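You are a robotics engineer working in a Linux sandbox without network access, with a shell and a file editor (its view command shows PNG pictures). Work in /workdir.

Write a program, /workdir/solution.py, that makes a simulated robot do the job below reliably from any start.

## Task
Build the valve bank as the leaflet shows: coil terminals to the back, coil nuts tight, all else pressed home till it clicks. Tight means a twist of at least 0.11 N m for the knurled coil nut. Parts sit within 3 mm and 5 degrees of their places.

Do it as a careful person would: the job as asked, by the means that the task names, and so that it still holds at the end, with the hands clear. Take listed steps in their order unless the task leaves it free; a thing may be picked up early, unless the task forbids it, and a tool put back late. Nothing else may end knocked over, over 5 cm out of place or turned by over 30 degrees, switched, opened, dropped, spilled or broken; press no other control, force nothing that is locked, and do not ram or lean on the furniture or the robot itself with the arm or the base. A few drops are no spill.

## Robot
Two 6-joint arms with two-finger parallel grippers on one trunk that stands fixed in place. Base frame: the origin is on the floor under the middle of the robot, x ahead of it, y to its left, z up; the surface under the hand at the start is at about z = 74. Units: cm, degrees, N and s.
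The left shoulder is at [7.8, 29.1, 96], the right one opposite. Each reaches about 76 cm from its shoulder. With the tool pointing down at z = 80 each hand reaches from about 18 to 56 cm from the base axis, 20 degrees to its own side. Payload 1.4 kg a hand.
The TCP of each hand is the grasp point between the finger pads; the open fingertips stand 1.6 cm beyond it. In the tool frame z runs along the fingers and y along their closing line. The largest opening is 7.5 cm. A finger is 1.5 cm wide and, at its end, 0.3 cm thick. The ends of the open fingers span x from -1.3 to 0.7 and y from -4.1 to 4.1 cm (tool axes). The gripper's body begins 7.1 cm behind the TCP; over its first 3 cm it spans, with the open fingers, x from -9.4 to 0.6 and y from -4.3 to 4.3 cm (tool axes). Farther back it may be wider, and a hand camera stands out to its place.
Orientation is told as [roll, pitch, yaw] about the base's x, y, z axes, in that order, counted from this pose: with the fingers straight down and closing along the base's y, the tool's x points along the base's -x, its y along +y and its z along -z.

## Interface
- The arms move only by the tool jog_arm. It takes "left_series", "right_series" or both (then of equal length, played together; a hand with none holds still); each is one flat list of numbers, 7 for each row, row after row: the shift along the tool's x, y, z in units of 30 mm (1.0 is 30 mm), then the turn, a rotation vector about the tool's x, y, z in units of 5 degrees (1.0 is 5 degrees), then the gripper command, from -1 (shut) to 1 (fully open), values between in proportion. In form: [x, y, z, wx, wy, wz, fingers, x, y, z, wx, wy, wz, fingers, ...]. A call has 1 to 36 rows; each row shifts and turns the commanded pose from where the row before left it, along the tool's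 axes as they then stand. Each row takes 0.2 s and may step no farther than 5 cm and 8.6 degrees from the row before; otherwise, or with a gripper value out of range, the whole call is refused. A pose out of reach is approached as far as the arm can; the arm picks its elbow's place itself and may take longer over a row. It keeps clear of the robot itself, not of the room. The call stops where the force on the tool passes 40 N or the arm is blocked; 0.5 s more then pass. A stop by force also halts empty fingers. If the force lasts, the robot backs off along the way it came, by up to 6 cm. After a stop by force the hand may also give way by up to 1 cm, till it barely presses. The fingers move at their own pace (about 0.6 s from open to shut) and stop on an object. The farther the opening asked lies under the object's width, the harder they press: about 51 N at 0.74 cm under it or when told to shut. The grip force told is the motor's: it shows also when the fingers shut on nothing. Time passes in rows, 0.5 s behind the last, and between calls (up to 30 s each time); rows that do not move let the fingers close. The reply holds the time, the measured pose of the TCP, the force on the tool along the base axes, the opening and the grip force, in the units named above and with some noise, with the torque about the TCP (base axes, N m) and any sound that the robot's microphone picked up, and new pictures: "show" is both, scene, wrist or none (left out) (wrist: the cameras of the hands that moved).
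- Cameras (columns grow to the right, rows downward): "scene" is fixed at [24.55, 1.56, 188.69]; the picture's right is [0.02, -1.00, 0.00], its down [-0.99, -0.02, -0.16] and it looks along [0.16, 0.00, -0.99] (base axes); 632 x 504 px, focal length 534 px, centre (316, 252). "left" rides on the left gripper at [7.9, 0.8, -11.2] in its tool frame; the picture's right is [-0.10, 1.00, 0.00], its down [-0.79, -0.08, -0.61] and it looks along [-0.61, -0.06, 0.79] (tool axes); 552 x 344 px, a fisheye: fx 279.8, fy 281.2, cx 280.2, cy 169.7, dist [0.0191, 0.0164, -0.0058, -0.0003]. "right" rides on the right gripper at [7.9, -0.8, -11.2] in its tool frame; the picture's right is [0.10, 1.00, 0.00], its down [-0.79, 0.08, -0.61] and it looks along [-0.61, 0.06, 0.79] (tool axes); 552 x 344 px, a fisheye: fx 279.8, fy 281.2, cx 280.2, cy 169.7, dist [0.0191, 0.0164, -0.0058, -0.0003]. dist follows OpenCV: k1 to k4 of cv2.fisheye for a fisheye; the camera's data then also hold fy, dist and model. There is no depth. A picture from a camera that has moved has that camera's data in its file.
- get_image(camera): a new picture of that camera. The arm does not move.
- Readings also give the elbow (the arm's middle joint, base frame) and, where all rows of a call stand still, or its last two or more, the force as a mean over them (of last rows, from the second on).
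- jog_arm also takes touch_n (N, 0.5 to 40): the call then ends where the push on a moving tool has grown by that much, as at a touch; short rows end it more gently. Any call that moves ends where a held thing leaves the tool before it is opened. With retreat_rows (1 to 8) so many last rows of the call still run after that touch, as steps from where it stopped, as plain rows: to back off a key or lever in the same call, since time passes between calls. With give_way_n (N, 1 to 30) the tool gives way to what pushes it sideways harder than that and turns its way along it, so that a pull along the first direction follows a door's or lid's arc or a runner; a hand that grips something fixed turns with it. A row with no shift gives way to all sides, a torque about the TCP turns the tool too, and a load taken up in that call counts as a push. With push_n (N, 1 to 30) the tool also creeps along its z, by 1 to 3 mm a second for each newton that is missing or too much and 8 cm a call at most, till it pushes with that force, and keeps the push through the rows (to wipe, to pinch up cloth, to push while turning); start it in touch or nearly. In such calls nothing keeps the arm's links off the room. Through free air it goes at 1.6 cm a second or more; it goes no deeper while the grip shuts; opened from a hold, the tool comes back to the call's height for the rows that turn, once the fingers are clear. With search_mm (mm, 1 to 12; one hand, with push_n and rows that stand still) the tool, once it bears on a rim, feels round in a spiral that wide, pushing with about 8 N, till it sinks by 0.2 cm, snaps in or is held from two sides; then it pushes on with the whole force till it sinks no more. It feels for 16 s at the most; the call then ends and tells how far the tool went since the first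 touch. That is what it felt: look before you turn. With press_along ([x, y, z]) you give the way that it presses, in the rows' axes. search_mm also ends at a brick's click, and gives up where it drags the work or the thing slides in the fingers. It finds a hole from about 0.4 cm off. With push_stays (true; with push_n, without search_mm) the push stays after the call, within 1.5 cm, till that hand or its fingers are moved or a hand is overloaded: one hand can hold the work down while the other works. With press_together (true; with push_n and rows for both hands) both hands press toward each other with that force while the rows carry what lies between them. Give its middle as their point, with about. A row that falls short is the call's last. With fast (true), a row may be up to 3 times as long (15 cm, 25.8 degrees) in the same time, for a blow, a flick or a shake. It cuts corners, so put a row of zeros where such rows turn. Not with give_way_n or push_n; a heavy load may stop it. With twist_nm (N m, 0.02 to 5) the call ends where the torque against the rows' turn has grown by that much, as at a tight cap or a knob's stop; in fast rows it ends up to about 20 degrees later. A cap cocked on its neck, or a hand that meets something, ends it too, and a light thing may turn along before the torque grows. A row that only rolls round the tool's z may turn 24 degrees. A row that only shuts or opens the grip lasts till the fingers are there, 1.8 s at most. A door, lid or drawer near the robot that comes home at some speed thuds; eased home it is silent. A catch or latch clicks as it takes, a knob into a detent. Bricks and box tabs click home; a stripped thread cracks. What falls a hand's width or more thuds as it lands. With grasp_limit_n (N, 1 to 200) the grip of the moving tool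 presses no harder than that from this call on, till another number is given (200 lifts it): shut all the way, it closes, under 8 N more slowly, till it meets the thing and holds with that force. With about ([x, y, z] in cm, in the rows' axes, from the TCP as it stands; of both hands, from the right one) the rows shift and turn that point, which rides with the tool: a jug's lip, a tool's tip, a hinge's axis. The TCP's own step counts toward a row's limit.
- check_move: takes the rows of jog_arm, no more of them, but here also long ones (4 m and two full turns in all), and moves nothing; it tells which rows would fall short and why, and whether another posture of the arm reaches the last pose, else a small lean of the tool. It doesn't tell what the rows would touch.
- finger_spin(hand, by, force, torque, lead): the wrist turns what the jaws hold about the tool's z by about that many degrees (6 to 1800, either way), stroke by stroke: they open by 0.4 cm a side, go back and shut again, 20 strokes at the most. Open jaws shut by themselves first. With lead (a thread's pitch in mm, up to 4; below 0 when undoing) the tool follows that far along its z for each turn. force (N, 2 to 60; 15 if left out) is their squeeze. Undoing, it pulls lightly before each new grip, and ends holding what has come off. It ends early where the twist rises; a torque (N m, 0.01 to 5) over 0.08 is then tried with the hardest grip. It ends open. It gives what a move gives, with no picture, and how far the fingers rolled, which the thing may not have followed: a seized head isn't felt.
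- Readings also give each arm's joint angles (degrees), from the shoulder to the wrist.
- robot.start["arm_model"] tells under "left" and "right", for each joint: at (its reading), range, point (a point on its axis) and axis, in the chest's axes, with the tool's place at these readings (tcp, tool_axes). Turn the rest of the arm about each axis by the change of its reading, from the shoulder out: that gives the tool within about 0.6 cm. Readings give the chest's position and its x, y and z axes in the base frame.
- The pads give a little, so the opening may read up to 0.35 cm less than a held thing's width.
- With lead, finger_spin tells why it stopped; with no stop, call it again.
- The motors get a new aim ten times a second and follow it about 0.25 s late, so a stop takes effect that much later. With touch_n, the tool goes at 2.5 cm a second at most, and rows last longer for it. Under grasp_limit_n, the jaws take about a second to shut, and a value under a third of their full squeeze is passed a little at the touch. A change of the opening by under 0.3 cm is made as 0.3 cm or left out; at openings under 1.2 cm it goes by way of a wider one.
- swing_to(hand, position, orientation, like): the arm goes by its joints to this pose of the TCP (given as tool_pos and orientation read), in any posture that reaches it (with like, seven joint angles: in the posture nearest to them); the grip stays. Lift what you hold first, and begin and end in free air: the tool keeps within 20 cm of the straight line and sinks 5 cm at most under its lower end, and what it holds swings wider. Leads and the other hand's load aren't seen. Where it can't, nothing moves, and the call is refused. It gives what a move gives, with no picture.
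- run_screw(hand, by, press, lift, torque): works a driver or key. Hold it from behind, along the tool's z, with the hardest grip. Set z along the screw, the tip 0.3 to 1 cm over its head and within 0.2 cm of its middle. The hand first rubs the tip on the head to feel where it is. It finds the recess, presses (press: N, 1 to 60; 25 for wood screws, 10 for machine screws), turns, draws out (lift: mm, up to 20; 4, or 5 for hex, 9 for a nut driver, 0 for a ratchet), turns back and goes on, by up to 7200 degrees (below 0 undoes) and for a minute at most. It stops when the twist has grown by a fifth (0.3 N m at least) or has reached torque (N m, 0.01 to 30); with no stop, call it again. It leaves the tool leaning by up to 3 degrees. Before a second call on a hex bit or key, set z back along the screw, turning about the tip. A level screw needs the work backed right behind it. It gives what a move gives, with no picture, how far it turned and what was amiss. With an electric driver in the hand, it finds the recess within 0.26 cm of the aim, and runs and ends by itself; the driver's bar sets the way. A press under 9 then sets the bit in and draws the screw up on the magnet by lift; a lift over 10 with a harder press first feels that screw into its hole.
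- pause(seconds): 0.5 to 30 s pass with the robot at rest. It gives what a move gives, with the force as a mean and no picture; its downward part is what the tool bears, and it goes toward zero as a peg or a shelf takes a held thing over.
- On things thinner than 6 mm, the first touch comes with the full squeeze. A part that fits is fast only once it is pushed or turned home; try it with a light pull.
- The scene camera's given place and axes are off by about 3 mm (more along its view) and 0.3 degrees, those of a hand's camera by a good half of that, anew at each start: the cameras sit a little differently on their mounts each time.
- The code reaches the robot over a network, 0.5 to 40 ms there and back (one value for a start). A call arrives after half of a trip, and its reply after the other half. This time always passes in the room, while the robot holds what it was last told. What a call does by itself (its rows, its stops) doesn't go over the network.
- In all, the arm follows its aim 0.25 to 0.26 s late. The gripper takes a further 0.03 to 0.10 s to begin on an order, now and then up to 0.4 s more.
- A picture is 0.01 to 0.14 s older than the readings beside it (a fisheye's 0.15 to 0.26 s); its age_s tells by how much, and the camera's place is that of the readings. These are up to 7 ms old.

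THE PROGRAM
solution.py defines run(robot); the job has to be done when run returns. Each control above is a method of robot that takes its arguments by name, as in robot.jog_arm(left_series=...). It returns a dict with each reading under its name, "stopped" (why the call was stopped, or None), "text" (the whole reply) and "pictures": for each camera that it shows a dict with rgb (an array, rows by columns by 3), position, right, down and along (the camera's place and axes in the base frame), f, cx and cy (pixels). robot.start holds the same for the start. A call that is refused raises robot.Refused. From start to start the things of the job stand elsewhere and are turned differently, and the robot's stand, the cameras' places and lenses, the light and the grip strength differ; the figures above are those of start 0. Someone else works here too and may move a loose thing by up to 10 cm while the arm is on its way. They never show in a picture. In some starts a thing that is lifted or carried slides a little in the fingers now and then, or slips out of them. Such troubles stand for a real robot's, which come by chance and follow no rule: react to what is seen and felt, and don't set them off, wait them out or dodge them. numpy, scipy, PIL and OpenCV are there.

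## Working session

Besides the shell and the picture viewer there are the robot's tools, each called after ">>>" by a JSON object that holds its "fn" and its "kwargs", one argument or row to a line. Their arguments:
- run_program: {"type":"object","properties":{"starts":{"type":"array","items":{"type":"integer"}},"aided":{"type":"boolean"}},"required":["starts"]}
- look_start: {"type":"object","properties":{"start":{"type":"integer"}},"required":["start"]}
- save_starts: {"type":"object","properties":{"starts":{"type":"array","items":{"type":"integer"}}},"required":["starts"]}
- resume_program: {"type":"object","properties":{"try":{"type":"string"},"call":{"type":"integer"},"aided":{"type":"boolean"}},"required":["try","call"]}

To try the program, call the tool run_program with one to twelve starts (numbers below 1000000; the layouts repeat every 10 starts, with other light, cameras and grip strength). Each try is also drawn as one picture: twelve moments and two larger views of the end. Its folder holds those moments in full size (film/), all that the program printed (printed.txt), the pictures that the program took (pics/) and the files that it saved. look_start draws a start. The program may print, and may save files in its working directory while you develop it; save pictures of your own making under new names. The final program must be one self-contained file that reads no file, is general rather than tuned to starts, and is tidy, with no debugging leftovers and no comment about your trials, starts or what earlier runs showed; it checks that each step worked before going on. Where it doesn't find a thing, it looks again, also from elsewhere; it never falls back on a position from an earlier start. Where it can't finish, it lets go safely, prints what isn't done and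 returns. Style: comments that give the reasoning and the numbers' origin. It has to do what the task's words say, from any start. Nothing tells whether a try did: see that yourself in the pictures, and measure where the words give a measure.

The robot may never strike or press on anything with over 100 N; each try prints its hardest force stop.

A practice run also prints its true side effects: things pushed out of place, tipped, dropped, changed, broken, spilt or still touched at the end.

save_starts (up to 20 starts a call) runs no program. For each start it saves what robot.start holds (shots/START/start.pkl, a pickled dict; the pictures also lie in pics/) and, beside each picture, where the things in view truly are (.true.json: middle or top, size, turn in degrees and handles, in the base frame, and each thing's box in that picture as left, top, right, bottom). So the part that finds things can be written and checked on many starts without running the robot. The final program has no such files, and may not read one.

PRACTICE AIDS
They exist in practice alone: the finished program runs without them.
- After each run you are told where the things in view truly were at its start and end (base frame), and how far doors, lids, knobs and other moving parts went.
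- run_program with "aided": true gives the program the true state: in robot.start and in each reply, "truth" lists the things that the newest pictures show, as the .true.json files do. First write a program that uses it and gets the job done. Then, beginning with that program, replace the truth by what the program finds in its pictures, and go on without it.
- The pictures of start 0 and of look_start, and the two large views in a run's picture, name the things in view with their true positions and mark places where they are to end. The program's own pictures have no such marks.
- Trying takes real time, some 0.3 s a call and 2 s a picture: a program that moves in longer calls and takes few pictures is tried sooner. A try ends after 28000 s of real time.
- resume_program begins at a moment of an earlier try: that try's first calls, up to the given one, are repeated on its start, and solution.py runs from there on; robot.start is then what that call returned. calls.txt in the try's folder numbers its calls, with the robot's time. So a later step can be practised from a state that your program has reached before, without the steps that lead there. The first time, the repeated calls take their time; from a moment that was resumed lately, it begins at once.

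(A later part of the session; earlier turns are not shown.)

```bash
cd /workdir; cat src/c_see.py src/f_room.py
```

```text
# ---------------------------------------------------------------- pictures

class Picture:
    """A picture and its camera (pinhole or fisheye)."""

    def __init__(self, data, camera=None):
        self.rgb = data["rgb"]
        axes = Rotation.from_matrix(np.column_stack([data["right"], data["down"], data["along"]]))
        self.pose = pose(axes.as_matrix(), data["position"]) if camera is None else camera
        self.focal = np.array([data["f"], data.get("fy", data["f"])])
        self.centre = np.array([data["cx"], data["cy"]]) - 0.5
        self.bend = np.array(data["dist"]) if data.get("model") == "fisheye" else None
        self.blurred = {}

    def stretch(self, angle):
        return 1 + angle ** 2 * np.polyval(self.bend[::-1], angle ** 2)

    def pixels(self, points):
        """Pixels of points in the camera's frame."""
        if self.bend is None:
            return points[..., :2] / points[..., 2:] * self.focal + self.centre
        angle = np.arctan2(norm(points[..., :2]), points[..., 2])[..., None]
        return unit(points[..., :2]) * angle * self.stretch(angle) * self.focal + self.centre

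    def project(self, points):
        return self.pixels(carry(inverse(self.pose), points))

    def rays(self, pixels):
        """Directions of pixels in the camera's frame."""
        flat = (np.asarray(pixels, float) - self.centre) / self.focal
        if self.bend is None:
            return unit(np.concatenate([flat, np.ones_like(flat[..., :1])], axis=-1))
        angle = radius = norm(flat)[..., None]
        for _ in range(4):
            angle = radius / self.stretch(angle)
        return np.concatenate([unit(flat) * np.sin(angle), np.cos(angle)], axis=-1)

    def on_level(self, pixels, z):
        way = self.rays(pixels) @ self.pose[:3, :3].T
        return self.pose[:3, 3] + way * (z - self.pose[2, 3]) / way[..., 2:]

    def smooth(self, sigma):
        if sigma not in self.blurred:
            self.blurred[sigma] = cv2.GaussianBlur(self.rgb.astype(np.float32), (0, 0), sigma)
        return self.blurred[sigma]


def sample(image, pixels):
    """Interpolated values of an image at an array of pixels."""
    flat = pixels.reshape(-1, 2).astype(np.float32)
    grid = np.resize(flat, (len(flat) // 512 + 1, 512, 2))
    out = cv2.remap(image, grid[..., 0], grid[..., 1], cv2.INTER_LINEAR, borderMode=cv2.BORDER_REPLICATE)
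    return out.reshape((-1,) + image.shape[2:])[:len(flat)].reshape(pixels.shape[:-1] + image.shape[2:])



class Edges:
    """The visible edges of some things in a picture: points, pixels, normals and expected changes of colour."""

    def __init__(self, picture, things, others, spacing):
        eye, points, ways = picture.pose[:3, 3], [], []
        for solid, place in things:
            local = carry(inverse(place), eye)
            p, w = solid.outline(local, spacing * norm(solid.points - local).min() / picture.focal[0])
            points.append(carry(place, p))
            ways.append(w @ place[:3, :3].T)
        points, ways, scene = np.vstack(points), np.vstack(ways), things + others
        pixels = picture.project(points)
        keep = ((pixels > 4) & (pixels < np.array(picture.rgb.shape[1::-1]) - 5)).all(axis=1)
        keep[keep] = trace(scene, eye, unit(points[keep] - eye))[0] > norm(points[keep] - eye) - 0.06
        points, pixels = points[keep], pixels[keep]
        normals = unit((picture.project(points + 0.01 * ways[keep]) - pixels)[:, ::-1] * [-1, 1])
        (far_a, a, face_a), (far_b, b, face_b), (_, before, _), (_, beyond, _) = [
            trace(scene, eye, picture.rays(pixels + k * normals) @ picture.pose[:3, :3].T) for k in (-1.3, 1.3, -4, 4)]
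        change = COLOUR[b] - COLOUR[a]
        # Steel mirrors its surroundings and may look lighter or darker than what lies beside it.
        sure = (norm(change) > 0.45) & (((a != PAINT["steel"]) & (b != PAINT["steel"])) | (norm(change) > 1.7))
        crease = (face_a != face_b) | (np.abs(np.minimum(far_a, 999) - np.minimum(far_b, 999)) > 0.5)
        # An edge right beside something nearer, or a faint one beside a bold one, would be taken for that.
        keep = np.abs(np.minimum(far_a, far_b) - norm(points - eye)) < 0.7
        keep &= sure | (((a != b) | crease) & (before == a) & (beyond == b))
        self.points, self.pixels, self.normals = points[keep], pixels[keep], normals[keep]
        self.sure, self.change = sure[keep], unit(change[keep])

    def response(self, steps):
        """How well colour steps (edges by places by RGB) match what each edge should show."""
        return np.where(self.sure[:, None], np.einsum("esc,ec->es", steps, self.change), 0.7 * norm(steps))

    def measure(self, picture, reach):
        """Pixels along each normal to the best matching edge within reach, and its strength from 0 to 1."""
        along = np.arange(-reach - 1, reach + 1.01, 0.5)
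        lines = self.pixels[:, None] + along[:, None] * self.normals[:, None]
        aside = (self.normals[:, ::-1] * [-1, 1])[:, None]
        values = sum(sample(picture.smooth(0.6), lines + k * aside) for k in (-1, 0, 1)) / 3
        r = self.response((values[:, 4:] - values[:, :-4]) / (values.mean(axis=1, keepdims=True) + 25))
        peaks = (r[:, 1:-1] >= r[:, :-2]) & (r[:, 1:-1] > r[:, 2:])
        merit = peaks * np.sqrt(np.maximum(r[:, 1:-1], 0)) * np.exp(-0.75 * (along[3:-3] / reach) ** 2)
        best, edge = merit.argmax(axis=1) + 1, np.arange(len(r))
        before, top, after = r[edge, best - 1], r[edge, best], r[edge, best + 1]
        offsets = along[best + 2] + 0.25 * (before - after) / np.minimum(before - 2 * top + after, -1e-6)
        strength = np.clip((top - 0.04) / 0.25, 0, 1) * (merit.max(axis=1) > 0)
        return np.where(strength > 0, offsets, 0), strength

    def vote(self, picture, reach):
        """As measure, but for the shift and turn of the whole outline that matches best."""
        logs = np.log(picture.smooth(1.5) + 25)
        slopes = [cv2.Sobel(logs, -1, 1, 0) / 8, cv2.Sobel(logs, -1, 0, 1) / 8]
        grid = np.arange(-reach, reach + 0.1, 2.0)
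        shifts = np.stack(np.meshgrid(grid, grid), axis=-1).reshape(-1, 2)
        swirl = (self.pixels - self.pixels.mean(axis=0))[:, ::-1] * [-1, 1]
        best, turns = (-np.inf, None), int(0.07 * norm(swirl).mean() * min(1, reach / 30) / 3)
        for k in range(-turns, turns + 1):
            moves = shifts + (swirl * 3 * k / norm(swirl).mean())[:, None]
            steps = sum(sample(slopes[a], self.pixels[:, None] + moves) * self.normals[:, a, None, None] for a in (0, 1))
            votes = np.clip(self.response(steps), -0.1, 0.12) * np.where(self.sure, 1, 0.5)[:, None]
            score = votes.mean(axis=0) * (1 - 0.15 * (norm(shifts) / reach) ** 2)
            if score.max() > best[0]:
                best = score.max(), moves[:, score.argmax()]
        return (best[1] * self.normals).sum(axis=1), np.ones(len(self.pixels))


def spread(*sigmas, axes=np.eye(3)):
    """Covariance of a pose that is known to so many cm and degrees along the given axes."""
    frame = np.kron(np.eye(2), axes[:3, :3])
    return frame @ np.diag(np.square(sigmas)) @ frame.T


class Fit:
    """Moves a rigid group of things about a centre until its edges match a picture.

    doubt is the covariance of that motion; reach is how many pixels off the first guess may be.
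    Gives the motion, the weight of what was seen, and the share of the edges that matched.
    """

    def __init__(self, picture, things, others, centre, doubt, reach=10, spacing=4, guess=(0, 0, 0)):
        def motion(s):
            return moved(shift(centre), s) @ shift(-centre)

        step, prior, fine = np.r_[guess, 0.0, 0, 0], np.linalg.inv(doubt), [4, 2.5, 2]
        self.motion, self.weight, self.share, self.count = motion(step), np.zeros((6, 6)), 0.0, 0
        for stage, width in enumerate(([reach, 7] if reach > 20 else [reach] if reach > 4 else []) + fine):
            voting = stage == 0 and reach > 4
            edges = Edges(picture, [(s, self.motion @ p) for s, p in things], others, spacing * (1 + voting * reach / 30))
            if len(edges.points) < 10:
                return
            offsets, strength = (edges.vote if voting else edges.measure)(picture, width)
            points, goal = carry(inverse(self.motion), edges.points), edges.pixels + offsets[:, None] * edges.normals
            for k in range(5):
                misses = np.array([((picture.project(carry(motion(step + d), points)) - goal) * edges.normals).sum(axis=1)
                                   for d in np.vstack([np.zeros(6), 1e-3 * np.eye(6)])])
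                miss, slope = misses[0], (misses[1:] - misses[0]).T / 1e-3
                # Neighbouring points err alike, so each counts as if it were good to 1.5 px only.
                trust = strength / 2.25 / (1 + (miss / (99 if voting else max(0.6, width / 2 * 0.7 ** k))) ** 2) ** 2
                self.weight = slope.T @ (slope * trust[:, None])
                damping = np.diag([4, 4, 4, 1, 1, 1.0]) * voting
                step = step - np.linalg.solve(self.weight + prior + damping, slope.T @ (trust * miss) + prior @ step)
            self.motion = motion(step)
        self.step, self.share, self.count = step, np.mean(strength * (np.abs(miss) < 1)), len(miss)
        self.edges, self.matched = edges, strength * (np.abs(miss) < 1) #DEBUG


def lattice(centre, half, pitch):
    """Level grid of points, rows along x, reaching at least half cm each way."""
    steps = np.arange(-int(half / pitch), int(half / pitch) + 1) * pitch
    return np.stack(np.meshgrid(steps, steps, [0.0], indexing="ij"), axis=-1)[:, :, 0] + centre


def tone(logs):
    """Brightness, and two colour differences that shade hardly changes."""
    return logs.mean(axis=-1), np.stack([logs[..., 0] - logs[..., 1], logs[..., 2] - logs[..., 1]], axis=-1)


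class Finder:
    """Finds things that rest on the bench by the colours that a picture shows against the known ones."""

    def __init__(self, picture, known, bench):
        self.picture, self.known, self.bench, self.eye = picture, known, bench, picture.pose[:3, 3]
        # The bare bench serves as the grey card for this picture's exposure and colour cast.
        spots = picture.on_level(lattice([picture.centre[0], picture.centre[1], 0], 310, 10)[..., :2], TABLE).reshape(-1, 3)
        spots = spots[self.in_view(spots) & bench(spots)]
        spots = spots[np.isinf(trace(known, self.eye, unit(spots - self.eye))[0])]
        seen = sample(picture.smooth(1.0), picture.project(spots)) if len(spots) > 20 else [PAINTS["bench"][:3]]
        self.gain = np.float32(PAINTS["bench"][:3] / np.median(seen, axis=0))

    def in_view(self, points):
        pixels = self.picture.project(points)
        return ((pixels > 1) & (pixels < np.array(self.picture.rgb.shape[1::-1]) - 2)).all(axis=-1)

    def evidence(self, points, top, kind):
        """Log odds, for each paint, that a point shows it on a kind of thing rather than what is known to lie there."""
        seen = sample(self.picture.smooth(0.5), self.picture.project(points))
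        light, hue = tone(np.log(seen * self.gain + 25))
        hue *= np.clip((235 - seen.min(axis=-1, keepdims=True)) / 20, 0, 1)          # burnt-out pixels have no hue
        likely = []
        for (*_, gloss), mean_light, mean_hue in zip(PAINTS.values(), *tone(COLOUR)):
            # Shade and sheen wash a colour out, but hardly shift it sideways.
            way, grain = unit(mean_hue + 1e-4), 0.01 + 2.5 / np.exp(mean_light)
            along, across = np.hypot(grain, 0.26 * norm(mean_hue)), np.hypot(grain, 0.08 * norm(mean_hue))
            off = hue - mean_hue * np.clip(1 - 1.4 * (light - mean_light), 0.5, 1.05)[..., None]
            far = ((light - mean_light) / gloss) ** 2 + (off @ way / along) ** 2 + (off @ (way[::-1] * [1, -1]) / across) ** 2
            likely.append((1 + far / 6) ** -4.5 / (gloss * along * across) + 2.0)
        likely, rays = np.array(likely, np.float32), unit(points - self.eye)
        far, paint, _ = [a.reshape(light.shape) for a in trace(self.known, self.eye, rays.reshape(-1, 3))]
        # What is known may be a little off its place, or in shade.
        near = ndimage.maximum_filter(paint == np.arange(len(PAINTS))[:, None, None], (1, 3, 3))
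        likely[0] = behind = np.maximum((likely * near).max(axis=0), 0.1 * likely.max(axis=0) * np.isfinite(far))
        odds = np.clip(np.log(likely / (0.9 * behind + 0.1 * likely[1:].mean(axis=0))), -3, 4)
        # A nut hardly differs from the bench but for its hole, which is darker than all of the ring round it.
        pitch = norm(points[0, 1] - points[0, 0])
        ring = np.abs(norm(lattice(0, 0.7 + pitch, pitch)) - 0.68) < pitch / 2
        dip = np.clip(ndimage.minimum_filter(light, footprint=ring) - light - 0.05, 0, 0.5)
        odds[PAINT["hole"]] += 30 * dip * ~near[[PAINT["hole"], PAINT["black"], PAINT["grey"]]].any(axis=0)
        if kind is NUT_KIND:
            # On its edge it mirrors the bench's own colour, but is patchy where the bench is smooth.
            even = cv2.medianBlur(np.uint8(np.clip(100 * light - 320, 0, 255)), 2 * int(2 / pitch) + 1) / 100 + 3.2
            patchy = ndimage.gaussian_filter(np.abs(light - even) * (odds[PAINT["steel"]] > -2), 0.15 / pitch)
            bare = ~ndimage.maximum_filter(np.isfinite(far), 2 * int(0.6 / pitch) + 1)
            odds[PAINT["steel"]] += 25 * np.clip(patchy - 0.025, 0, 0.1) * bare
        hidden = np.isfinite(far) & (self.eye[2] + np.minimum(far, 999) * rays[..., 2] > top) | near[PAINT["paper"]]
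        foot = self.eye + rays * ((TABLE - self.eye[2]) / rays[..., 2:])
        return odds * (self.in_view(points) & ~hidden & self.bench(foot))

    def search(self, kind, around, reach, rests=None, yaws=None, level=TABLE):
        """The best pose within reach of a spot, with its score (log odds times cm²) and that score per cm²."""
        solid, best = kind.solid, (-np.inf, 0.0, None)
        pitch = min(solid.radius ** 0.7 / 7.5, 0.5)
        for k in range(len(kind.rests)) if rests is None else rests:
            rest = kind.rests[k]
            height = carry(rest, solid.points)[:, 2].max()
            centre = np.array([around[0], around[1], level + height / 2])
            tries = np.arange(0, 360, 7.5 if solid.radius > 2.5 else 15) if yaws is None else yaws
            poses = shift(around[0], around[1], level) @ spin(EZ, np.array(tries[:1] if kind.round and abs(rest[2, 2]) > 0.99 else tries, float)) @ rest
            tips = carry(poses, solid.points[::7]) - self.eye
            half = min(np.abs(self.eye + tips * (centre[2] - self.eye[2]) / tips[..., 2:] - centre).max() + 3 * pitch, 3 * solid.radius)
            rays = unit(lattice(centre, half, pitch) - self.eye)
            size = len(rays)
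            far, paints, _ = map(np.array, zip(*[kind.look(p, self.eye).cast(carry(inverse(p), self.eye), rays.reshape(-1, 3) @ p[:3, :3])
                                                 for p in poses]))
            inside, paints = np.isfinite(far).reshape(-1, size, size), paints.reshape(-1, size, size)
            paints = np.where(inside, paints, np.where(ndimage.maximum_filter(inside, (1, 5, 5)), 0, -1))
            used = np.unique(paints[paints >= 0])
            odds = self.evidence(lattice(centre, half + reach, pitch), level + 0.8 * height, kind)[used]
            shape, count = (fft.next_fast_len(odds.shape[1]),) * 2, odds.shape[1] - size + 1
            masks = (paints[:, None] == used[:, None, None]).astype(np.float32)
            # Small features (a hole, a label, a tube) tell the most, so they count more than their area.
            masks *= np.where(used > 0, np.clip(inside.sum() / masks.sum(axis=(0, 2, 3)) / 3, 1, 2.5), 1)[:, None, None]
            scores = fft.irfft2((fft.rfft2(odds.astype(np.float32), shape) * fft.rfft2(masks, shape).conj()).sum(axis=1), shape)
            # An uncommon way of lying has to match clearly better than a common one.
            scores = scores[:, :count, :count] * pitch ** 2 * (1 if k < kind.usual else 0.7)
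            yaw, i, j = np.unravel_index(scores.argmax(), scores.shape)
            if scores.max() > best[0]:
                offset = (np.array([i, j]) - (count - 1) / 2) * pitch
                best = scores.max(), scores.max() / max(inside[yaw].sum() * pitch ** 2, 1), shift(*offset, 0) @ poses[yaw]
        return best

    def two_faced(self, kind, place):
        """Whether a lying part looks the same either way round from here.

        A nut always does; a stopper does if seen along its axis, when its stem hides behind the cap or mirrors it.
        """
        end_on = abs(place[:3, 2] @ unit(self.eye - place[:3, 3])) > 0.65
        return abs(place[2, 2]) < 0.1 and (kind is NUT_KIND or kind is STOPPER and end_on)

    def identify(self, thing, reach, level):
        """The pose of a part near where it was (or None), and how sure that is.

        Colours tell where it is, but the outline which way up it lies. Sureness is the colours' match times
        the share of the outline that shows: mostly over 1 for a part, but down to 0.2 for a nut on its edge.
        """
        kind = thing.kind
        found = [self.search(kind, thing.middle, reach, [k], level=level) for k in range(len(kind.rests))]
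        best, top = (-1.0, None, 0.0), max(score for score, _, _ in found)
        for score, match, place in sorted(found, key=lambda f: -f[0]):
            if match > 0.2 and score > 0.5 * top:
                if self.two_faced(kind, place) and place[:3, 2] @ thing.pose[:3, 2] < 0:
                    place = place @ OVER[kind]
                slack = spread(0.3, 0.3, 0.4, 1, 1, 8)
                fit = Fit(self.picture, [(kind.look(place, self.eye), place)], self.known, carry(place, kind.solid.middle), slack, 7, 2.5)
                as_before = kind.rest_of(place) == kind.rest_of(thing.pose)
                merit = fit.share * fit.count / (fit.count + 20) + 0.4 * score / top + 0.07 * as_before
                log('      rest',kind.rest_of(place),score,match,fit.share,fit.count) #DEBUG
                best = (merit, place, match * fit.share) if merit > best[0] else best
        return best[1:]

    def seeds(self, kind, paint, centre, reach):
        """The spots of about a kind's size that are richest in a paint, best first."""
        points = lattice([centre[0], centre[1], TABLE + (3.6 if kind is GAUGE else 1.2)], reach, 0.3)      # its dial stands high
        odds = np.maximum(self.evidence(points, TABLE + 9, kind)[PAINT[paint]], 0)
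        # Taking off the wider surroundings keeps patches of glare from ranking high.
        rich = np.subtract(*[ndimage.gaussian_filter(odds, kind.solid.radius * k) for k in (1.2, 4)])
        peaks = np.argwhere((rich == ndimage.maximum_filter(rich, 5)) & (rich > 0.05))
        return [points[i, j] for i, j in sorted(peaks, key=lambda p: -rich[tuple(p)])]

# ---------------------------------------------------------------- the bench
CELL, CORNER, CELLS = 0.2, np.array([-10.0, -110.0]), (550, 1000)      # the height map's grid
# What a part may lie on: the bench, the manifold's foot, the rack, the deck, the plate and a valve.
LEVELS = TABLE + np.array([0, 0.6, 2.0, DECK, DECK + 1.8, DECK + BODY])


def cells(points):
    index = np.clip((points[..., :2] - CORNER) / CELL + 0.5, 0, np.array(CELLS) - 1).astype(int)
    return index[..., 0], index[..., 1]


def height_map(things):
    """The top of the bench and of these things, cell by cell."""
    out = np.full(CELLS, TABLE, np.float32)
    for thing in things:
        rim = cells(carry(thing.pose, thing.kind.solid.points))
        i, j = np.mgrid[rim[0].min():rim[0].max() + 1, rim[1].min():rim[1].max() + 1].reshape(2, -1)
        eyes = np.column_stack([CORNER[0] + i * CELL, CORNER[1] + j * CELL, np.full(len(i), 150.0)])
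        drop = thing.kind.solid.cast(carry(inverse(thing.pose), eyes), np.tile(-thing.pose[2, :3], (len(i), 1)))[0]
        out[i, j] = np.maximum(out[i, j], 150 - drop)
    return out


def widened(heights, margin):
    size = 2 * int(round(margin / CELL)) + 1
    return cv2.dilate(heights, cv2.getStructuringElement(cv2.MORPH_ELLIPSE, (size, size)))


class Thing:
    """Something on the bench, with its best known pose."""

    def __init__(self, kind, place, faint=False):
        self.kind, self.pose, self.faint = kind, place, faint
        self.vague = kind is STOPPER            # whether a close look has yet to show where its stem points

    @property
    def middle(self):
        return carry(self.pose, self.kind.solid.middle)


def shapes(things):
    return [(thing.kind.solid, thing.pose) for thing in things]


class Bench:
    """What lies where. The manifold, as the scene camera first shows it, fixes the frame for both arms."""

    def __init__(self, picture, arms):
        # The bench is 80 by 120 cm, with the manifold near its middle and square to it.
        finder = Finder(picture, arms, lambda p: (np.abs(p[..., 0] - 54) < 36) & (np.abs(p[..., 1] + 8) < 50))
        _, match, place = finder.search(MANIFOLD, (50, -8), 20, yaws=np.arange(-15, 16, 3))
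        for _ in range(2):
            fit = Fit(picture, [(MANIFOLD.solid, place)], arms, place[:3, 3], spread(1, 1, 0.01, 0.01, 0.01, 3), reach=8)
            place = fit.motion @ place
        if match < 1 or fit.share < 0.5:
            raise Snag("the manifold is not in sight")
        self.manifold, self.centre = Thing(MANIFOLD, place), place[:3, 3] + [4, 0, 0]
        self.fixed, self.built, self.loose = [self.manifold], [], []
        self.finder, self.arms, self.floor = finder, arms, height_map(self.fixed)
        self.mirages = []           # parts that a close look did not bear out
        self.failed = []            # tool poses at which a grip or a drag went wrong

    def covers(self, points):
        """Whether points lie over the bench, short of the 83 cm that no fingertip gets beyond."""
        return (18 < points[..., 0]) & (points[..., 0] < 83) & (np.abs(points[..., 1] - self.manifold.pose[1, 3]) < 59)

    def things(self, *but):
        return [thing for thing in self.fixed + self.built + self.loose if thing not in but]

    def at_hand(self, kind):
        return [thing for thing in self.loose if thing.kind is kind]

    def is_new(self, thing, chances=1):
        """Whether no such part is known here, nor has been looked for in vain so often."""
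        known, missed = [sum(t.kind is thing.kind and norm(t.middle - thing.middle) < 1.7 for t in things)
                         for things in (self.things(), self.mirages)]
        return not known and missed < chances

    def proof_needed(self, thing, place):
        """The sureness that bears a part out at a place: the edges and shadows of other things reach 0.4, the bare bench 0.1."""
        crowded = widened(height_map(self.things(thing)), 2.6)[cells(carry(place, thing.kind.solid.middle))] > TABLE
        return 0.45 if crowded else 0.18

    def shunned(self, tools):
        """A price for tool poses like those that went wrong before."""
        return sum(4.0 * (norm(tools[:, :3, 3] - tool[:3, 3]) < 3) * (norm(turn_of(inverse(tool) @ tools)) < 25) for tool in self.failed)

    def free_spots(self, thing, count):
        """Well spread spots near the robot, and well inside the bench, where a part can be set down with the most room."""
        free = ndimage.distance_transform_edt(height_map(self.things(thing)) < TABLE + 0.1) * CELL - thing.kind.solid.radius
        across = np.arange(-45, 46.0) + self.manifold.pose[1, 3]
        spots = np.stack(np.meshgrid(np.arange(28, 45.0), across, [TABLE]), axis=-1).reshape(-1, 3)
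        room, out = free[cells(spots)], []
        merit = np.where(room > 0.8, np.minimum(room, 5) - np.abs(spots - [36, 0, 0]) @ [0.05, 0.03, 0], -np.inf)
        while len(out) < count and merit.max() > -np.inf:
            out.append(spots[merit.argmax()])
            merit[norm(spots - out[-1]) < 7] = -np.inf
        return np.array(out)

    def search(self, finder, kind, seed, reach):
        """As Finder.search, on the bench and on whatever else along the line of sight to a seed could bear a part."""
        found, ray = [], finder.eye - seed
        for level in LEVELS[:1 if kind is RACK else None]:
            spot = seed + ray * (level - TABLE) / ray[2]
            if level == TABLE or (np.abs(self.floor[cells(lattice(spot, 1.5, 0.75))] - level) < 0.15).any():
                score, match, place = finder.search(kind, spot, reach, level=level)
                borne = kind is RACK or abs(self.floor[cells(carry(place, kind.solid.middle))] - level) < 0.2
                found.append((score * (1 if borne else 0.6), match, place))
        return max(found, key=lambda f: f[0])

    def candidates(self, kind, count):
        """What the last survey's picture shows that is most like so many things of a kind: match and thing, best first."""
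        finder, found = self.finder, []
        finder.known = shapes(self.things()) + self.arms
        for spot in finder.seeds(kind, kind.paint, self.centre, 60)[:5 * count + 2] if count > 0 else []:
            # A seed's height is known to 0.7 cm, which counts the more, the lower the camera looks.
            ray = spot - finder.eye
            found.append(self.search(finder, kind, spot, 1 + kind.solid.radius / 3 - 0.7 * norm(ray[:2]) / ray[2]))
        # True parts mostly match by over 2; seen from less than 35 degrees above the bench, anything may.
        return [(match, Thing(kind, place, faint=match < 2 or unit(finder.eye - place[:3, 3])[2] < 0.57))
                for _, match, place in sorted(found, key=lambda f: -f[0])]

    def settled(self, thing):
        """The thing, moved to where its outline shows in the last survey's picture."""
        slack = spread(0.3, 0.3, 0.01, 0.01, 0.01, 4)
        thing.pose = Fit(self.finder.picture, shapes([thing]), self.finder.known, thing.middle, slack, 4, 1.5).motion @ thing.pose
        return thing

    def seek(self, wanted, before=()):
        """Finds what is missing of the wanted kinds: clear matches first, then parts that were seen before, then faint ones."""
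        for least, kind in itertools.product((1.25, 0.35), filter(wanted.count, PARTS)):
            # The bank's shaded channels and glints mimic parts with a match of up to 1.5.
            found = [thing for match, thing in self.candidates(kind, wanted.count(kind) - len(self.at_hand(kind)))
                     if match > (least if self.floor[cells(thing.middle)] == TABLE else 1.7)]
            for thing in [t for t in found if not t.faint] + [t for t in before if t.kind is kind] + found:
                if len(self.at_hand(kind)) < wanted.count(kind) and self.is_new(thing):
                    log('   found',kind.name,thing.middle,'kept' if thing in before else 'faint' if thing.faint else 'clear',kind.rest_of(thing.pose)) #DEBUG
                    self.loose.append(thing if thing in before else self.settled(thing))

    def survey(self, picture, arms, wanted):
        """Finds the leaflet, the rack and the wanted kinds anew."""
        self.finder, self.arms = Finder(picture, shapes([self.manifold] + self.built) + arms, self.covers), arms
        leaflet = self.finder.search(LEAFLET, self.centre + [25, 0, 0], 16, yaws=np.arange(-12, 13, 3))[2]
        before, self.loose = self.loose, []
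        self.fixed = [self.manifold, Thing(LEAFLET, leaflet), Thing(PLATFORM, np.eye(4))]
        self.fixed += [self.settled(rack) for match, rack in self.candidates(RACK, 1)[:1] if match > 0.35]
        self.floor = height_map([t for t in self.fixed + self.built if t.kind in (MANIFOLD, RACK, PLATE, *VALVES)])
        self.seek(wanted, before)

    def suspects(self, kind):
        """Spots where the last survey shows something like a part: a list for the open bench, and one for the rest."""
        paint = "steel" if kind is NUT_KIND else kind.paint             # a nut on its edge shows no hole
        self.finder.known = shapes(self.things()) + self.arms
        spots = self.finder.seeds(kind, paint, self.centre, 60)
        taken = widened(height_map(self.things()), 0.8) > TABLE
        return [[spot for spot in spots if taken[cells(spot)] == near][:6] for near in (False, True)]
```

```bash
cd /workdir; sed -n 1,330p src/h_hand.py
```

```text
# ---------------------------------------------------------------- the hands
LOOSE = spread(0.3, 0.3, 0.02, 0.2, 0.2, 6)             # how far a part at rest may be from where it is thought
SEATED = spread(0.05, 0.05, 0.04, 1.0, 0.5, 0.7)
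EXACT = spread(0.01, 0.01, 0.01, 0.03, 0.03, 0.03)
FINGERTIP = np.array([0.2, 0, 1.6])
PITCH = 0.125                                           # cm that a nut sinks in a turn, as the pictures show


def resting(kind, place, level):
    """The pose at rest on this level that is nearest to a measured one."""
    down = -place[2, :3]
    if kind.round:
        place = place @ spin(EZ, np.degrees(np.arctan2(down[1], down[0])))
    rest = kind.rests[kind.rest_of(place)]
    twist = place[:3, :3] @ rest[:3, :3].T
    yaw = np.degrees(np.arctan2(twist[1, 0] - twist[0, 1], twist[0, 0] + twist[1, 1]))
    return shift(*carry(place, kind.solid.middle)[:2], level) @ spin(EZ, yaw) @ rest


def tip_poses(spot, roll=0):
    """Tool poses, by lean and ROUND yaw, whose fingertips reach down to a spot."""
    tools = spin(EZ, ROUND) @ DOWN @ spin(EY, -np.arange(-20.0, 61 if roll else 51, 5))[:, None] @ spin(EZ, roll) @ shift(-FINGERTIP)
    tools[..., :3, 3] += spot - np.multiply.outer(lowest_tip(tools), EZ)
    return tools


def raked(tools, way, share=1.0):
    """Tool poses after a share of a drag. On the way they straighten up by some 12 degrees, which lifts the gripper's body."""
    tips, rise = carry(tools, FINGERTIP[None])[..., 0, :], np.cross(EZ, tools[..., :3, 2]) * min(2.5 * norm(way), 15)
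    return pose(turn(share * rise), tips + share * way) @ shift(-tips) @ tools


class Hand(Arm):
    """An arm that knows the bench and what it holds."""

    def __init__(self, robot, side):
        super().__init__(robot, side)
        self.bench, self.thing, self.calibrated = None, None, False
        self.held, self.pinch, self.clarity = None, None, 0.0       # the part's pose and gripped point in the tool

    def own_shapes(self):
        """What of the hand and its load can hide things from its camera."""
        load = [(self.thing.kind.solid, self.tool @ self.held)] if self.thing else []
        return [(finger_shape(self.width), self.tool), (RAIL, self.tool)] + load

    def check_load(self):
        if self.thing and self.width < 0.3:
            self.bench.loose.remove(self.thing)
            self.thing = None
            raise Snag("the part slipped out of the fingers")

    def prices(self, space, tools, width, gap_):
        """Space.price for any array of tool poses."""
        flat = tools.reshape(-1, 4, 4)
        return space.price(self, flat, np.full(len(flat), width), np.full(len(flat), gap_)).reshape(tools.shape[:-2])

    # -- going about

    def route(self, goal, opening, margin):
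        """Joint postures up from here, and over and down to a goal posture, as low over the bench as is safe."""
        things = self.bench.things(self.thing) if self.bench else []
        # Whatever someone else may have moved is no higher than a standing valve.
        heights = np.maximum(widened(height_map(things), margin + 0.4) + margin, TABLE + TIP + 0.5)
        points = np.vstack([HAND_BODY, *finger_points(np.eye(4), np.array([self.width, opening or self.width]), 0.0)]
                           + ([carry(self.held, self.thing.kind.solid.points[::5]) + [0, 0, 1]] if self.thing else []))

        def above(q):
            tool = self.true_pose(q)
            ups = shift(np.outer(np.arange(0, 0.99 - min(headroom(heights, carry(tool, points)), 0)), EZ)) @ tool
            column = self.joints_for(ups)[1:]
            return np.vstack([q, column[np.cumprod(self.room(column) > -2).astype(bool)]])

        up, down = above(self.q), above(goal)[::-1]
        over = np.linspace(up[-1], down[0], int(np.abs(down[0] - up[-1]).max() / 4) + 2)
        # Where the straight way in the joints is too low, the shoulder lifts the whole arm over it.
        lifts = np.arange(0, 70, 1.5)
        low = headroom(heights, carry(self.true_pose(over[:, None] - lifts[:, None] * np.eye(6)[1]), points)) < -0.3
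        need = (low * (lifts + 1.5)).max(axis=1)
        over[:, 1] -= np.minimum(np.maximum.accumulate(need), np.maximum.accumulate(need[::-1])[::-1])
        return np.vstack([up[2::2], over[:1]]), np.vstack([over[1:], down[1::2], goal])

    def travel(self, goal, opening=None, margin=1.6):
        """Goes to a tool pose or posture. Friction alone can trip the force stop, so a stop is tried again."""
        goal = goal if goal.ndim == 1 else self.joints_for(goal)
        if self.room(goal) < -5:
            raise Snag("out of reach")
        for tries in range(3):
            up, onward = self.route(goal, opening, margin + tries)
            self.follow(up, 2.0 / (1 + tries))
            if not self.halted:
                self.follow(onward, 3.5 / (1 + tries), grip=None if opening is None else opening / 3.75 - 1)
            self.check_load()
            if not self.halted:
                return
        raise Snag("the arm was stopped on its way")

    def hover(self, tool, height, opening, margin=1.6):
        """Goes so high above a tool pose, or as much higher as the opened fingers need to be clear of everything."""
        points = finger_points(shift(0, 0, height) @ tool, np.array([opening]), 0.0)[0]
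        short = -headroom(widened(height_map(self.bench.things()), margin / 2) + margin / 3, points)
        self.travel(self.raised(tool, height + max(short, 0)), opening, margin)

    def rise(self, height):
        self.follow(self.line(self.raised(self.true_pose(self.q), height)), 1.5 if height > 0 else 0.8, rest=2 * (height < 0))

    def park(self):
        goal = PARK * [self.outward, 1, 1, 1, 1, 1]
        if np.abs(self.q - goal).max() > 6:
            self.travel(goal, margin=3.0)

    def view(self, centre, height, yaw, lean):
        """A picture of a spot from above, turned by yaw from the way that the arm reaches out."""
        facing = np.degrees(np.arctan2(*(centre - self.base)[1::-1]))
        # For a far spot the hand first leans more, up to 35 degrees, and then stays back.
        steps = np.arange(40.0)
        tools = shift(centre + height * EZ) @ spin(EZ, facing + yaw) @ shift(-8, 0, 0) @ DOWN @ spin(EY, -np.minimum(lean + 4 * steps, 35))
        tools = shift(np.outer(np.maximum(steps - 6, 0), unit((self.base - centre) * [1, 1, 0]))) @ tools
        postures = self.joints_for(tools)
        self.hover(tools[np.argmax((self.room(postures) > 8) & (postures[:, 2] > 45))], 0.0, 7.5, 3.0)
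        return self.look()

    def calibrate(self):
        """Looks at its own fingers and at the manifold from three sides, which fixes most of the arm's unknowns."""
        for height, yaw, lean in ((14, 0, 10), (12, 45, 25), (12, -45, 20)):
            picture = self.view(self.bench.manifold.pose[:3, 3] + [0, 8 * self.outward, 0], height, yaw, lean)
            self.observe(picture, self.own_shapes()[:1], self.own_shapes()[1:], self.tool[:3, 3], 9 * EXACT, carried=True)
            self.calibrated |= self.see_bank(picture)
        if not self.calibrated:
            raise Snag("the hand camera does not find the manifold")

    # -- looking

    def others(self, *but):
        return shapes(self.bench.things(self.thing, *but)) + self.own_shapes()

    def see_bank(self, picture):
        manifold = self.bench.manifold
        # The fit turns about the piece of the manifold that is nearest to the hand.
        centre = carry(manifold.pose, [0, np.clip(carry(inverse(manifold.pose), self.tool[:3, 3])[1], -15, 15), DECK])
        return self.observe(picture, shapes([manifold]), self.others(manifold), centre, EXACT, least=0.45) is not None

    def see_seat(self, picture, step):
        """The motion from where a step's seat should be to where the picture shows it, or None."""
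        seen, hosts = self.see_bank(picture), [host.thing for host in step.hosts]
        fit = hosts and self.observe(picture, shapes(hosts), self.others(*hosts), hosts[0].pose[:3, 3], SEATED)
        return fit.motion if fit else np.eye(4) if seen else None

    def see_fitted(self, picture, step):
        """How far a part lies off its seat (cm and degrees), or None if it is not there."""
        motion = self.see_seat(picture, step)
        if motion is None:
            return None
        # An empty seat mimics up to 0.42 of a nut's or a stopper's outline, and 0.35 of another small part's.
        least = 0.55 if step.kind.bold else 0.46 if step.kind in (NUT_KIND, STOPPER) else 0.38
        best = least + 0.08 * (not step.thing) + 0.05 * step.empty, None
        for high in np.arange(0, min(step.depth, 1.3) + 0.1, 0.4):
            place = motion @ shift(0, 0, high) @ step.seat
            fit = Fit(picture, [(step.kind.solid, place)], self.others(step.thing), place[:3, 3], spread(0.07, 0.07, 0.2, 2, 2, 3), 4, 2)
            if fit.share > best[0] and fit.count > 20:
                best = fit.share, gap(motion @ step.seat if step.hosts else step.seat, fit.motion @ place)
                log('      fitted',step.name,high,fit.share,fit.count,best[1]); self.fits.append(fit) #DEBUG
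        return best[1]

    def see_tilt(self, picture, step, things):
        """Degrees by which a valve and the things on it lean; 0 if they do not show clearly."""
        self.see_bank(picture)
        best = 0.5, 0.0
        for tilt in step.seat @ spin(EX, np.array([0.0, 3, -3])) @ inverse(step.seat):
            group = [(solid, tilt @ place) for solid, place in shapes(things)]
            fit = Fit(picture, group, self.others(*things), step.seat[:3, 3], spread(0.05, 0.05, 0.05, 2, 0.5, 0.7), 4, 3)
            best = max(best, (fit.share, norm(turn_of(fit.motion @ tilt)[:2])))
        say('    tilt',step.name,best[0],best[1],[x[1:] for x in truths(self.reply,things[0].middle,1.5) if 'bank valve' in x[0]]) #DEBUG
        return best[1]

    def see_twist(self, picture, coil, motion):
        """Degrees by which a coil stands turned on its tube; 0 if it does not show clearly."""
        place = motion @ coil.seat
        fit = Fit(picture, [(coil.kind.solid, place)], self.others(coil.thing), place[:3, 3], spread(0.08, 0.08, 0.05, 1, 1, 3), 4, 2)
        return gap(coil.seat, fit.motion @ place)[5] * (fit.share > 0.5)

    def see_loose(self, picture, thing, reach, strict=False):
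        """Finds a part anew within reach of where it was; tells whether it is there."""
        kind, others = thing.kind, self.others(thing)
        # Seen from low down, colours may mislead; then the outline is sought where the part was.
        level, starts = underside(kind, thing.pose), [(thing.pose, np.zeros(3), 0.45 if reach else 0.33)]
        finder = Finder(picture, others, self.bench.covers)
        place, sureness = finder.identify(thing, reach, level) if reach else (None, 0)
        if strict and (place is None or sureness < self.bench.proof_needed(thing, place)):
            return False
        if place is not None:
            if kind is STOPPER:
                thing.vague = finder.two_faced(kind, place) and (thing.vague or place[:3, 2] @ thing.pose[:3, 2] < 0.7)
            guess, least = (carry(place, kind.solid.middle) - thing.middle) * [1, 1, 0], 0.38 if sureness < 1 else 0.3
            log('      find',kind.name,guess,np.argmax(-kind.downs@place[2,:3])) #DEBUG
            # A part that lies about where it was thought serves as a landmark for the arm.
            starts.insert(0, (shift(-guess) @ place, guess, least) if norm(guess) < 1.2 else (place, guess * 1e-6, least))
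        for place, guess, least in starts:
            fit = self.observe(picture, [(kind.look(place, finder.eye), place)], others, carry(place, kind.solid.middle), LOOSE, guess, least=least)
            if fit is not None:
                thing.pose = resting(kind, fit.motion @ place, level)
                return True
        return False

    def sight(self, picture, thing, strict=False):
        """As see_loose within 2 cm, with the manifold as a landmark if it is near."""
        if norm(thing.middle - self.bench.manifold.middle) < 25:
            self.see_bank(picture)
        return self.see_loose(picture, thing, 2.0, strict)

    def end_on(self):
        """Whether the camera looks along the axis of a round part in the fingers, to within 25 degrees."""
        return self.thing.kind.round and abs(self.held[:3, 2] @ unit(self.pinch - self.mount[:3, 3])) > 0.9

    def see_held(self, picture, slack, slides=(0.0, 0.6, 1.2, 1.8, -0.5), may_swing=True):
        """Measures how the part lies in the fingers, also if it has slid or swung; slack is in the bench's axes."""
        self.check_load()
        kind, place, centre = self.thing.kind, self.tool @ self.held, carry(self.tool, self.pinch)
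        others, closing = self.others()[:-1], self.tool[:3, 1]
        # Seen end on, a round part shows only its place; a fit would pass off any error in that as a swing.
        may_swing &= not self.end_on()
        # The pads leave it free only to slide along them and to turn about the closing line.
        pads = np.linalg.inv(spread(9, 0.04, 9, 0.5, 20 if may_swing else 0.8, 0.5 if self.width > 1 else 5, axes=self.tool))
        if kind is STOPPER and self.end_on():
            # A slide of 6 mm changes its cap by half a pixel only, which the shading mimics.
            slides, pads = slides[:1], pads + np.linalg.inv(spread(9, 9, 0.05, 99, 99, 99, axes=place))
        down, best = unit(np.cross(closing, np.cross(closing, EZ))), (0.0, None, 0.0)
        # As a rule some 0.8 of a valve's or the plate's outline shows, but only 0.55 of a small or shiny part's.
        least = 0.5 if kind.bold else 0.3
        for swing, slide in itertools.product((0, 12, -12, 25, -25) if may_swing else (0,), slides):
            start = pose(turn(swing * closing), centre + slide * down) @ shift(-centre) @ place
            doubt = slack + (spread(0.15, 0.15, 0.3, 4, 4, 4) if swing or slide else 0)
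            fit = Fit(picture, [(kind.look(start, picture.pose[:3, 3]), start)], others, centre, np.linalg.inv(np.linalg.inv(doubt) + pads), 8, 2)
            # A change has to match clearly better than no change.
            merit = fit.share * fit.count / (fit.count + 20) - 0.08 * bool(swing or slide) - 0.005 * abs(swing)
            if merit > best[0]:
                best = merit, fit.motion @ start, fit.share
                log('      held',swing,slide,round(fit.share,2),fit.count,gap(place,best[1])); self.fits.append(fit) #DEBUG
            if best[2] > max(0.78 * self.clarity, least):
                break
        if best[2] > least:
            self.held, self.clarity = inverse(self.tool) @ best[1], max(best[2], 0.5)
        return best[2] > least

    def see_collar(self, picture):
        """Tells whether a nut's collar, which has to face down, is on the side that was thought; it shows best in the fingers."""
        fits = [Fit(picture, [(NUT_KIND.solid, self.tool @ held)], self.others()[:-1], carry(self.tool, self.pinch),
                    spread(0.15, 0.04, 0.2, 0.5, 3, 0.5, axes=self.tool), 8, 2) for held in (self.held, self.held @ OVER[NUT_KIND])]
        log('      collar',fits[0].share,fits[1].share) #DEBUG
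        return fits[1].share < max(fits[0].share + 0.05, 0.4)

    # -- picking up and setting down

    def grasp(self, thing, tool, point, width, gap_):
        """From above the part: goes down round a point of it, looks once more, shuts, and measures the hold.

        Tells whether it holds the part as planned.
        """
        level, offset = underside(thing.kind, thing.pose), inverse(thing.pose) @ tool
        pinch, before = carry(inverse(tool), point), thing.middle
        self.open(width + 2 * gap_)
        self.follow(self.line(self.raised(tool, 3.0)), 2.0)
        if not self.see_loose(self.look(), thing, 0):
            raise Snag("the part is not where it was")
        goal = shift(thing.middle - before) @ tool
        self.poise(self.raised(goal, 3.0), pinch, 0, 0.6, 0.3 * gap_ + 0.05, 3)
        self.rise(goal[2, 3] + 0.5 - self.tool[2, 3])
        # Where the fingertips come close to the bench, they go on till they touch it, which tells the height best.
        air = finger_points(goal, np.array([width]), gap_, False)[..., 2].min() - level
        touched = air < 0.3
        self.poise(goal, pinch, *((0.5, 0.45) if touched else (0, 0.2)), 0.14, 3)
        if touched:
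            self.lower(self.tool[2, 3] - goal[2, 3] + air + 0.8, pinch)
            self.relax()
        low = finger_points(self.tool, np.array([self.width]), 0.0, False)[..., 2].min()
        log('      touch',touched,air,low-level) #DEBUG
        miss = gap(goal, self.tool)
        if miss[2] > 0.6 or norm(miss[:2]) > 0.7:
            log('    landed',miss) #DEBUG
            raise Snag("a finger has landed on something")
        self.shut()
        log('    grasp',thing.kind.name,'width',self.width,width,self.reply[self.side+'_finger_force'],gap(self.tool,goal)) #DEBUG
        # The pads give 0.15 cm at most; the next size of any part is a fifth more or less.
        if not width - 0.3 < self.width < 1.15 * width:
            self.open(max(self.width, width) + 2 * gap_)
            raise Snag("the fingers missed the part")
        held = inverse(shift(0, 0, level - low if touched and low - level < 0.5 else 0) @ self.tool) @ thing.pose
        # Shutting squares the part to the pads and centres it between them.
        centre, closing = carry(held @ inverse(thing.pose), point + thing.middle - before), (held @ offset)[:3, 1]
        self.thing, self.pinch, self.clarity = thing, centre * [1, 0, 1], 0.5
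        self.held = pose(turn(np.degrees(np.cross(closing, EY))), self.pinch) @ shift(-centre) @ held
        picture = self.look()
        # The known height tells the distance along a steep line of sight; a level one tells the height better itself.
        height = (0.04 if touched else 0.15) + 0.3 * (1 + unit(point - picture.pose[:3, 3])[2]) ** 2
        self.see_held(picture, spread(0.3, 0.3, height, 1.5, 1.5, 5), (0.0, 0.35, -0.35), not thing.kind.round)
        if thing.kind is NUT_KIND and not self.see_collar(picture):
            thing.pose = resting(NUT_KIND, self.tool @ self.held @ OVER[NUT_KIND], level)
            self.let_go(gap_)
        return self.thing is not None

    def let_go(self, gap_):
        self.relax()
        self.open(self.width + 0.1 + 2 * gap_)
        self.thing = None

    def set_down(self, place, tool, gap_):
        """Puts the part on a place, with the hand about at this tool pose."""
        thing = self.thing
        if thing.kind.round:
            roll = inverse(place) @ tool @ self.held
            place = place @ spin(EZ, np.degrees(np.arctan2(roll[1, 0] - roll[0, 1], roll[0, 0] + roll[1, 1])))
        self.travel(self.raised(place @ inverse(self.held), 2.5))
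        self.see_held(self.look(), spread(0.08, 0.08, 0.3, 3, 3, 3))
        goal = place @ inverse(self.held)
        if headroom(height_map(self.bench.things(thing)), carry(goal, HAND_BODY)) < 0.1:
            raise Snag("the part has swung in the fingers")
        self.poise(goal, self.pinch, 0.8, 0.6, 0.4, 4)
        self.lower(self.tool[2, 3] - goal[2, 3] + 1.0, self.pinch)
        self.check_load()
        thing.pose = resting(thing.kind, self.tool @ self.held, TABLE)
        self.let_go(gap_)

    def put_away(self):
        """Sets the part down at a free spot, however it lies in the fingers."""
        kind, others = self.thing.kind, self.bench.things(self.thing)
        rests = np.vstack([alike(kind, rest) for rest in kind.rests])
        spots = shift(self.bench.free_spots(self.thing, 6))
        places = spots[:, None, None] @ spin(EZ, ROUND)[:, None] @ rests
        tools = places @ inverse(self.held)
```

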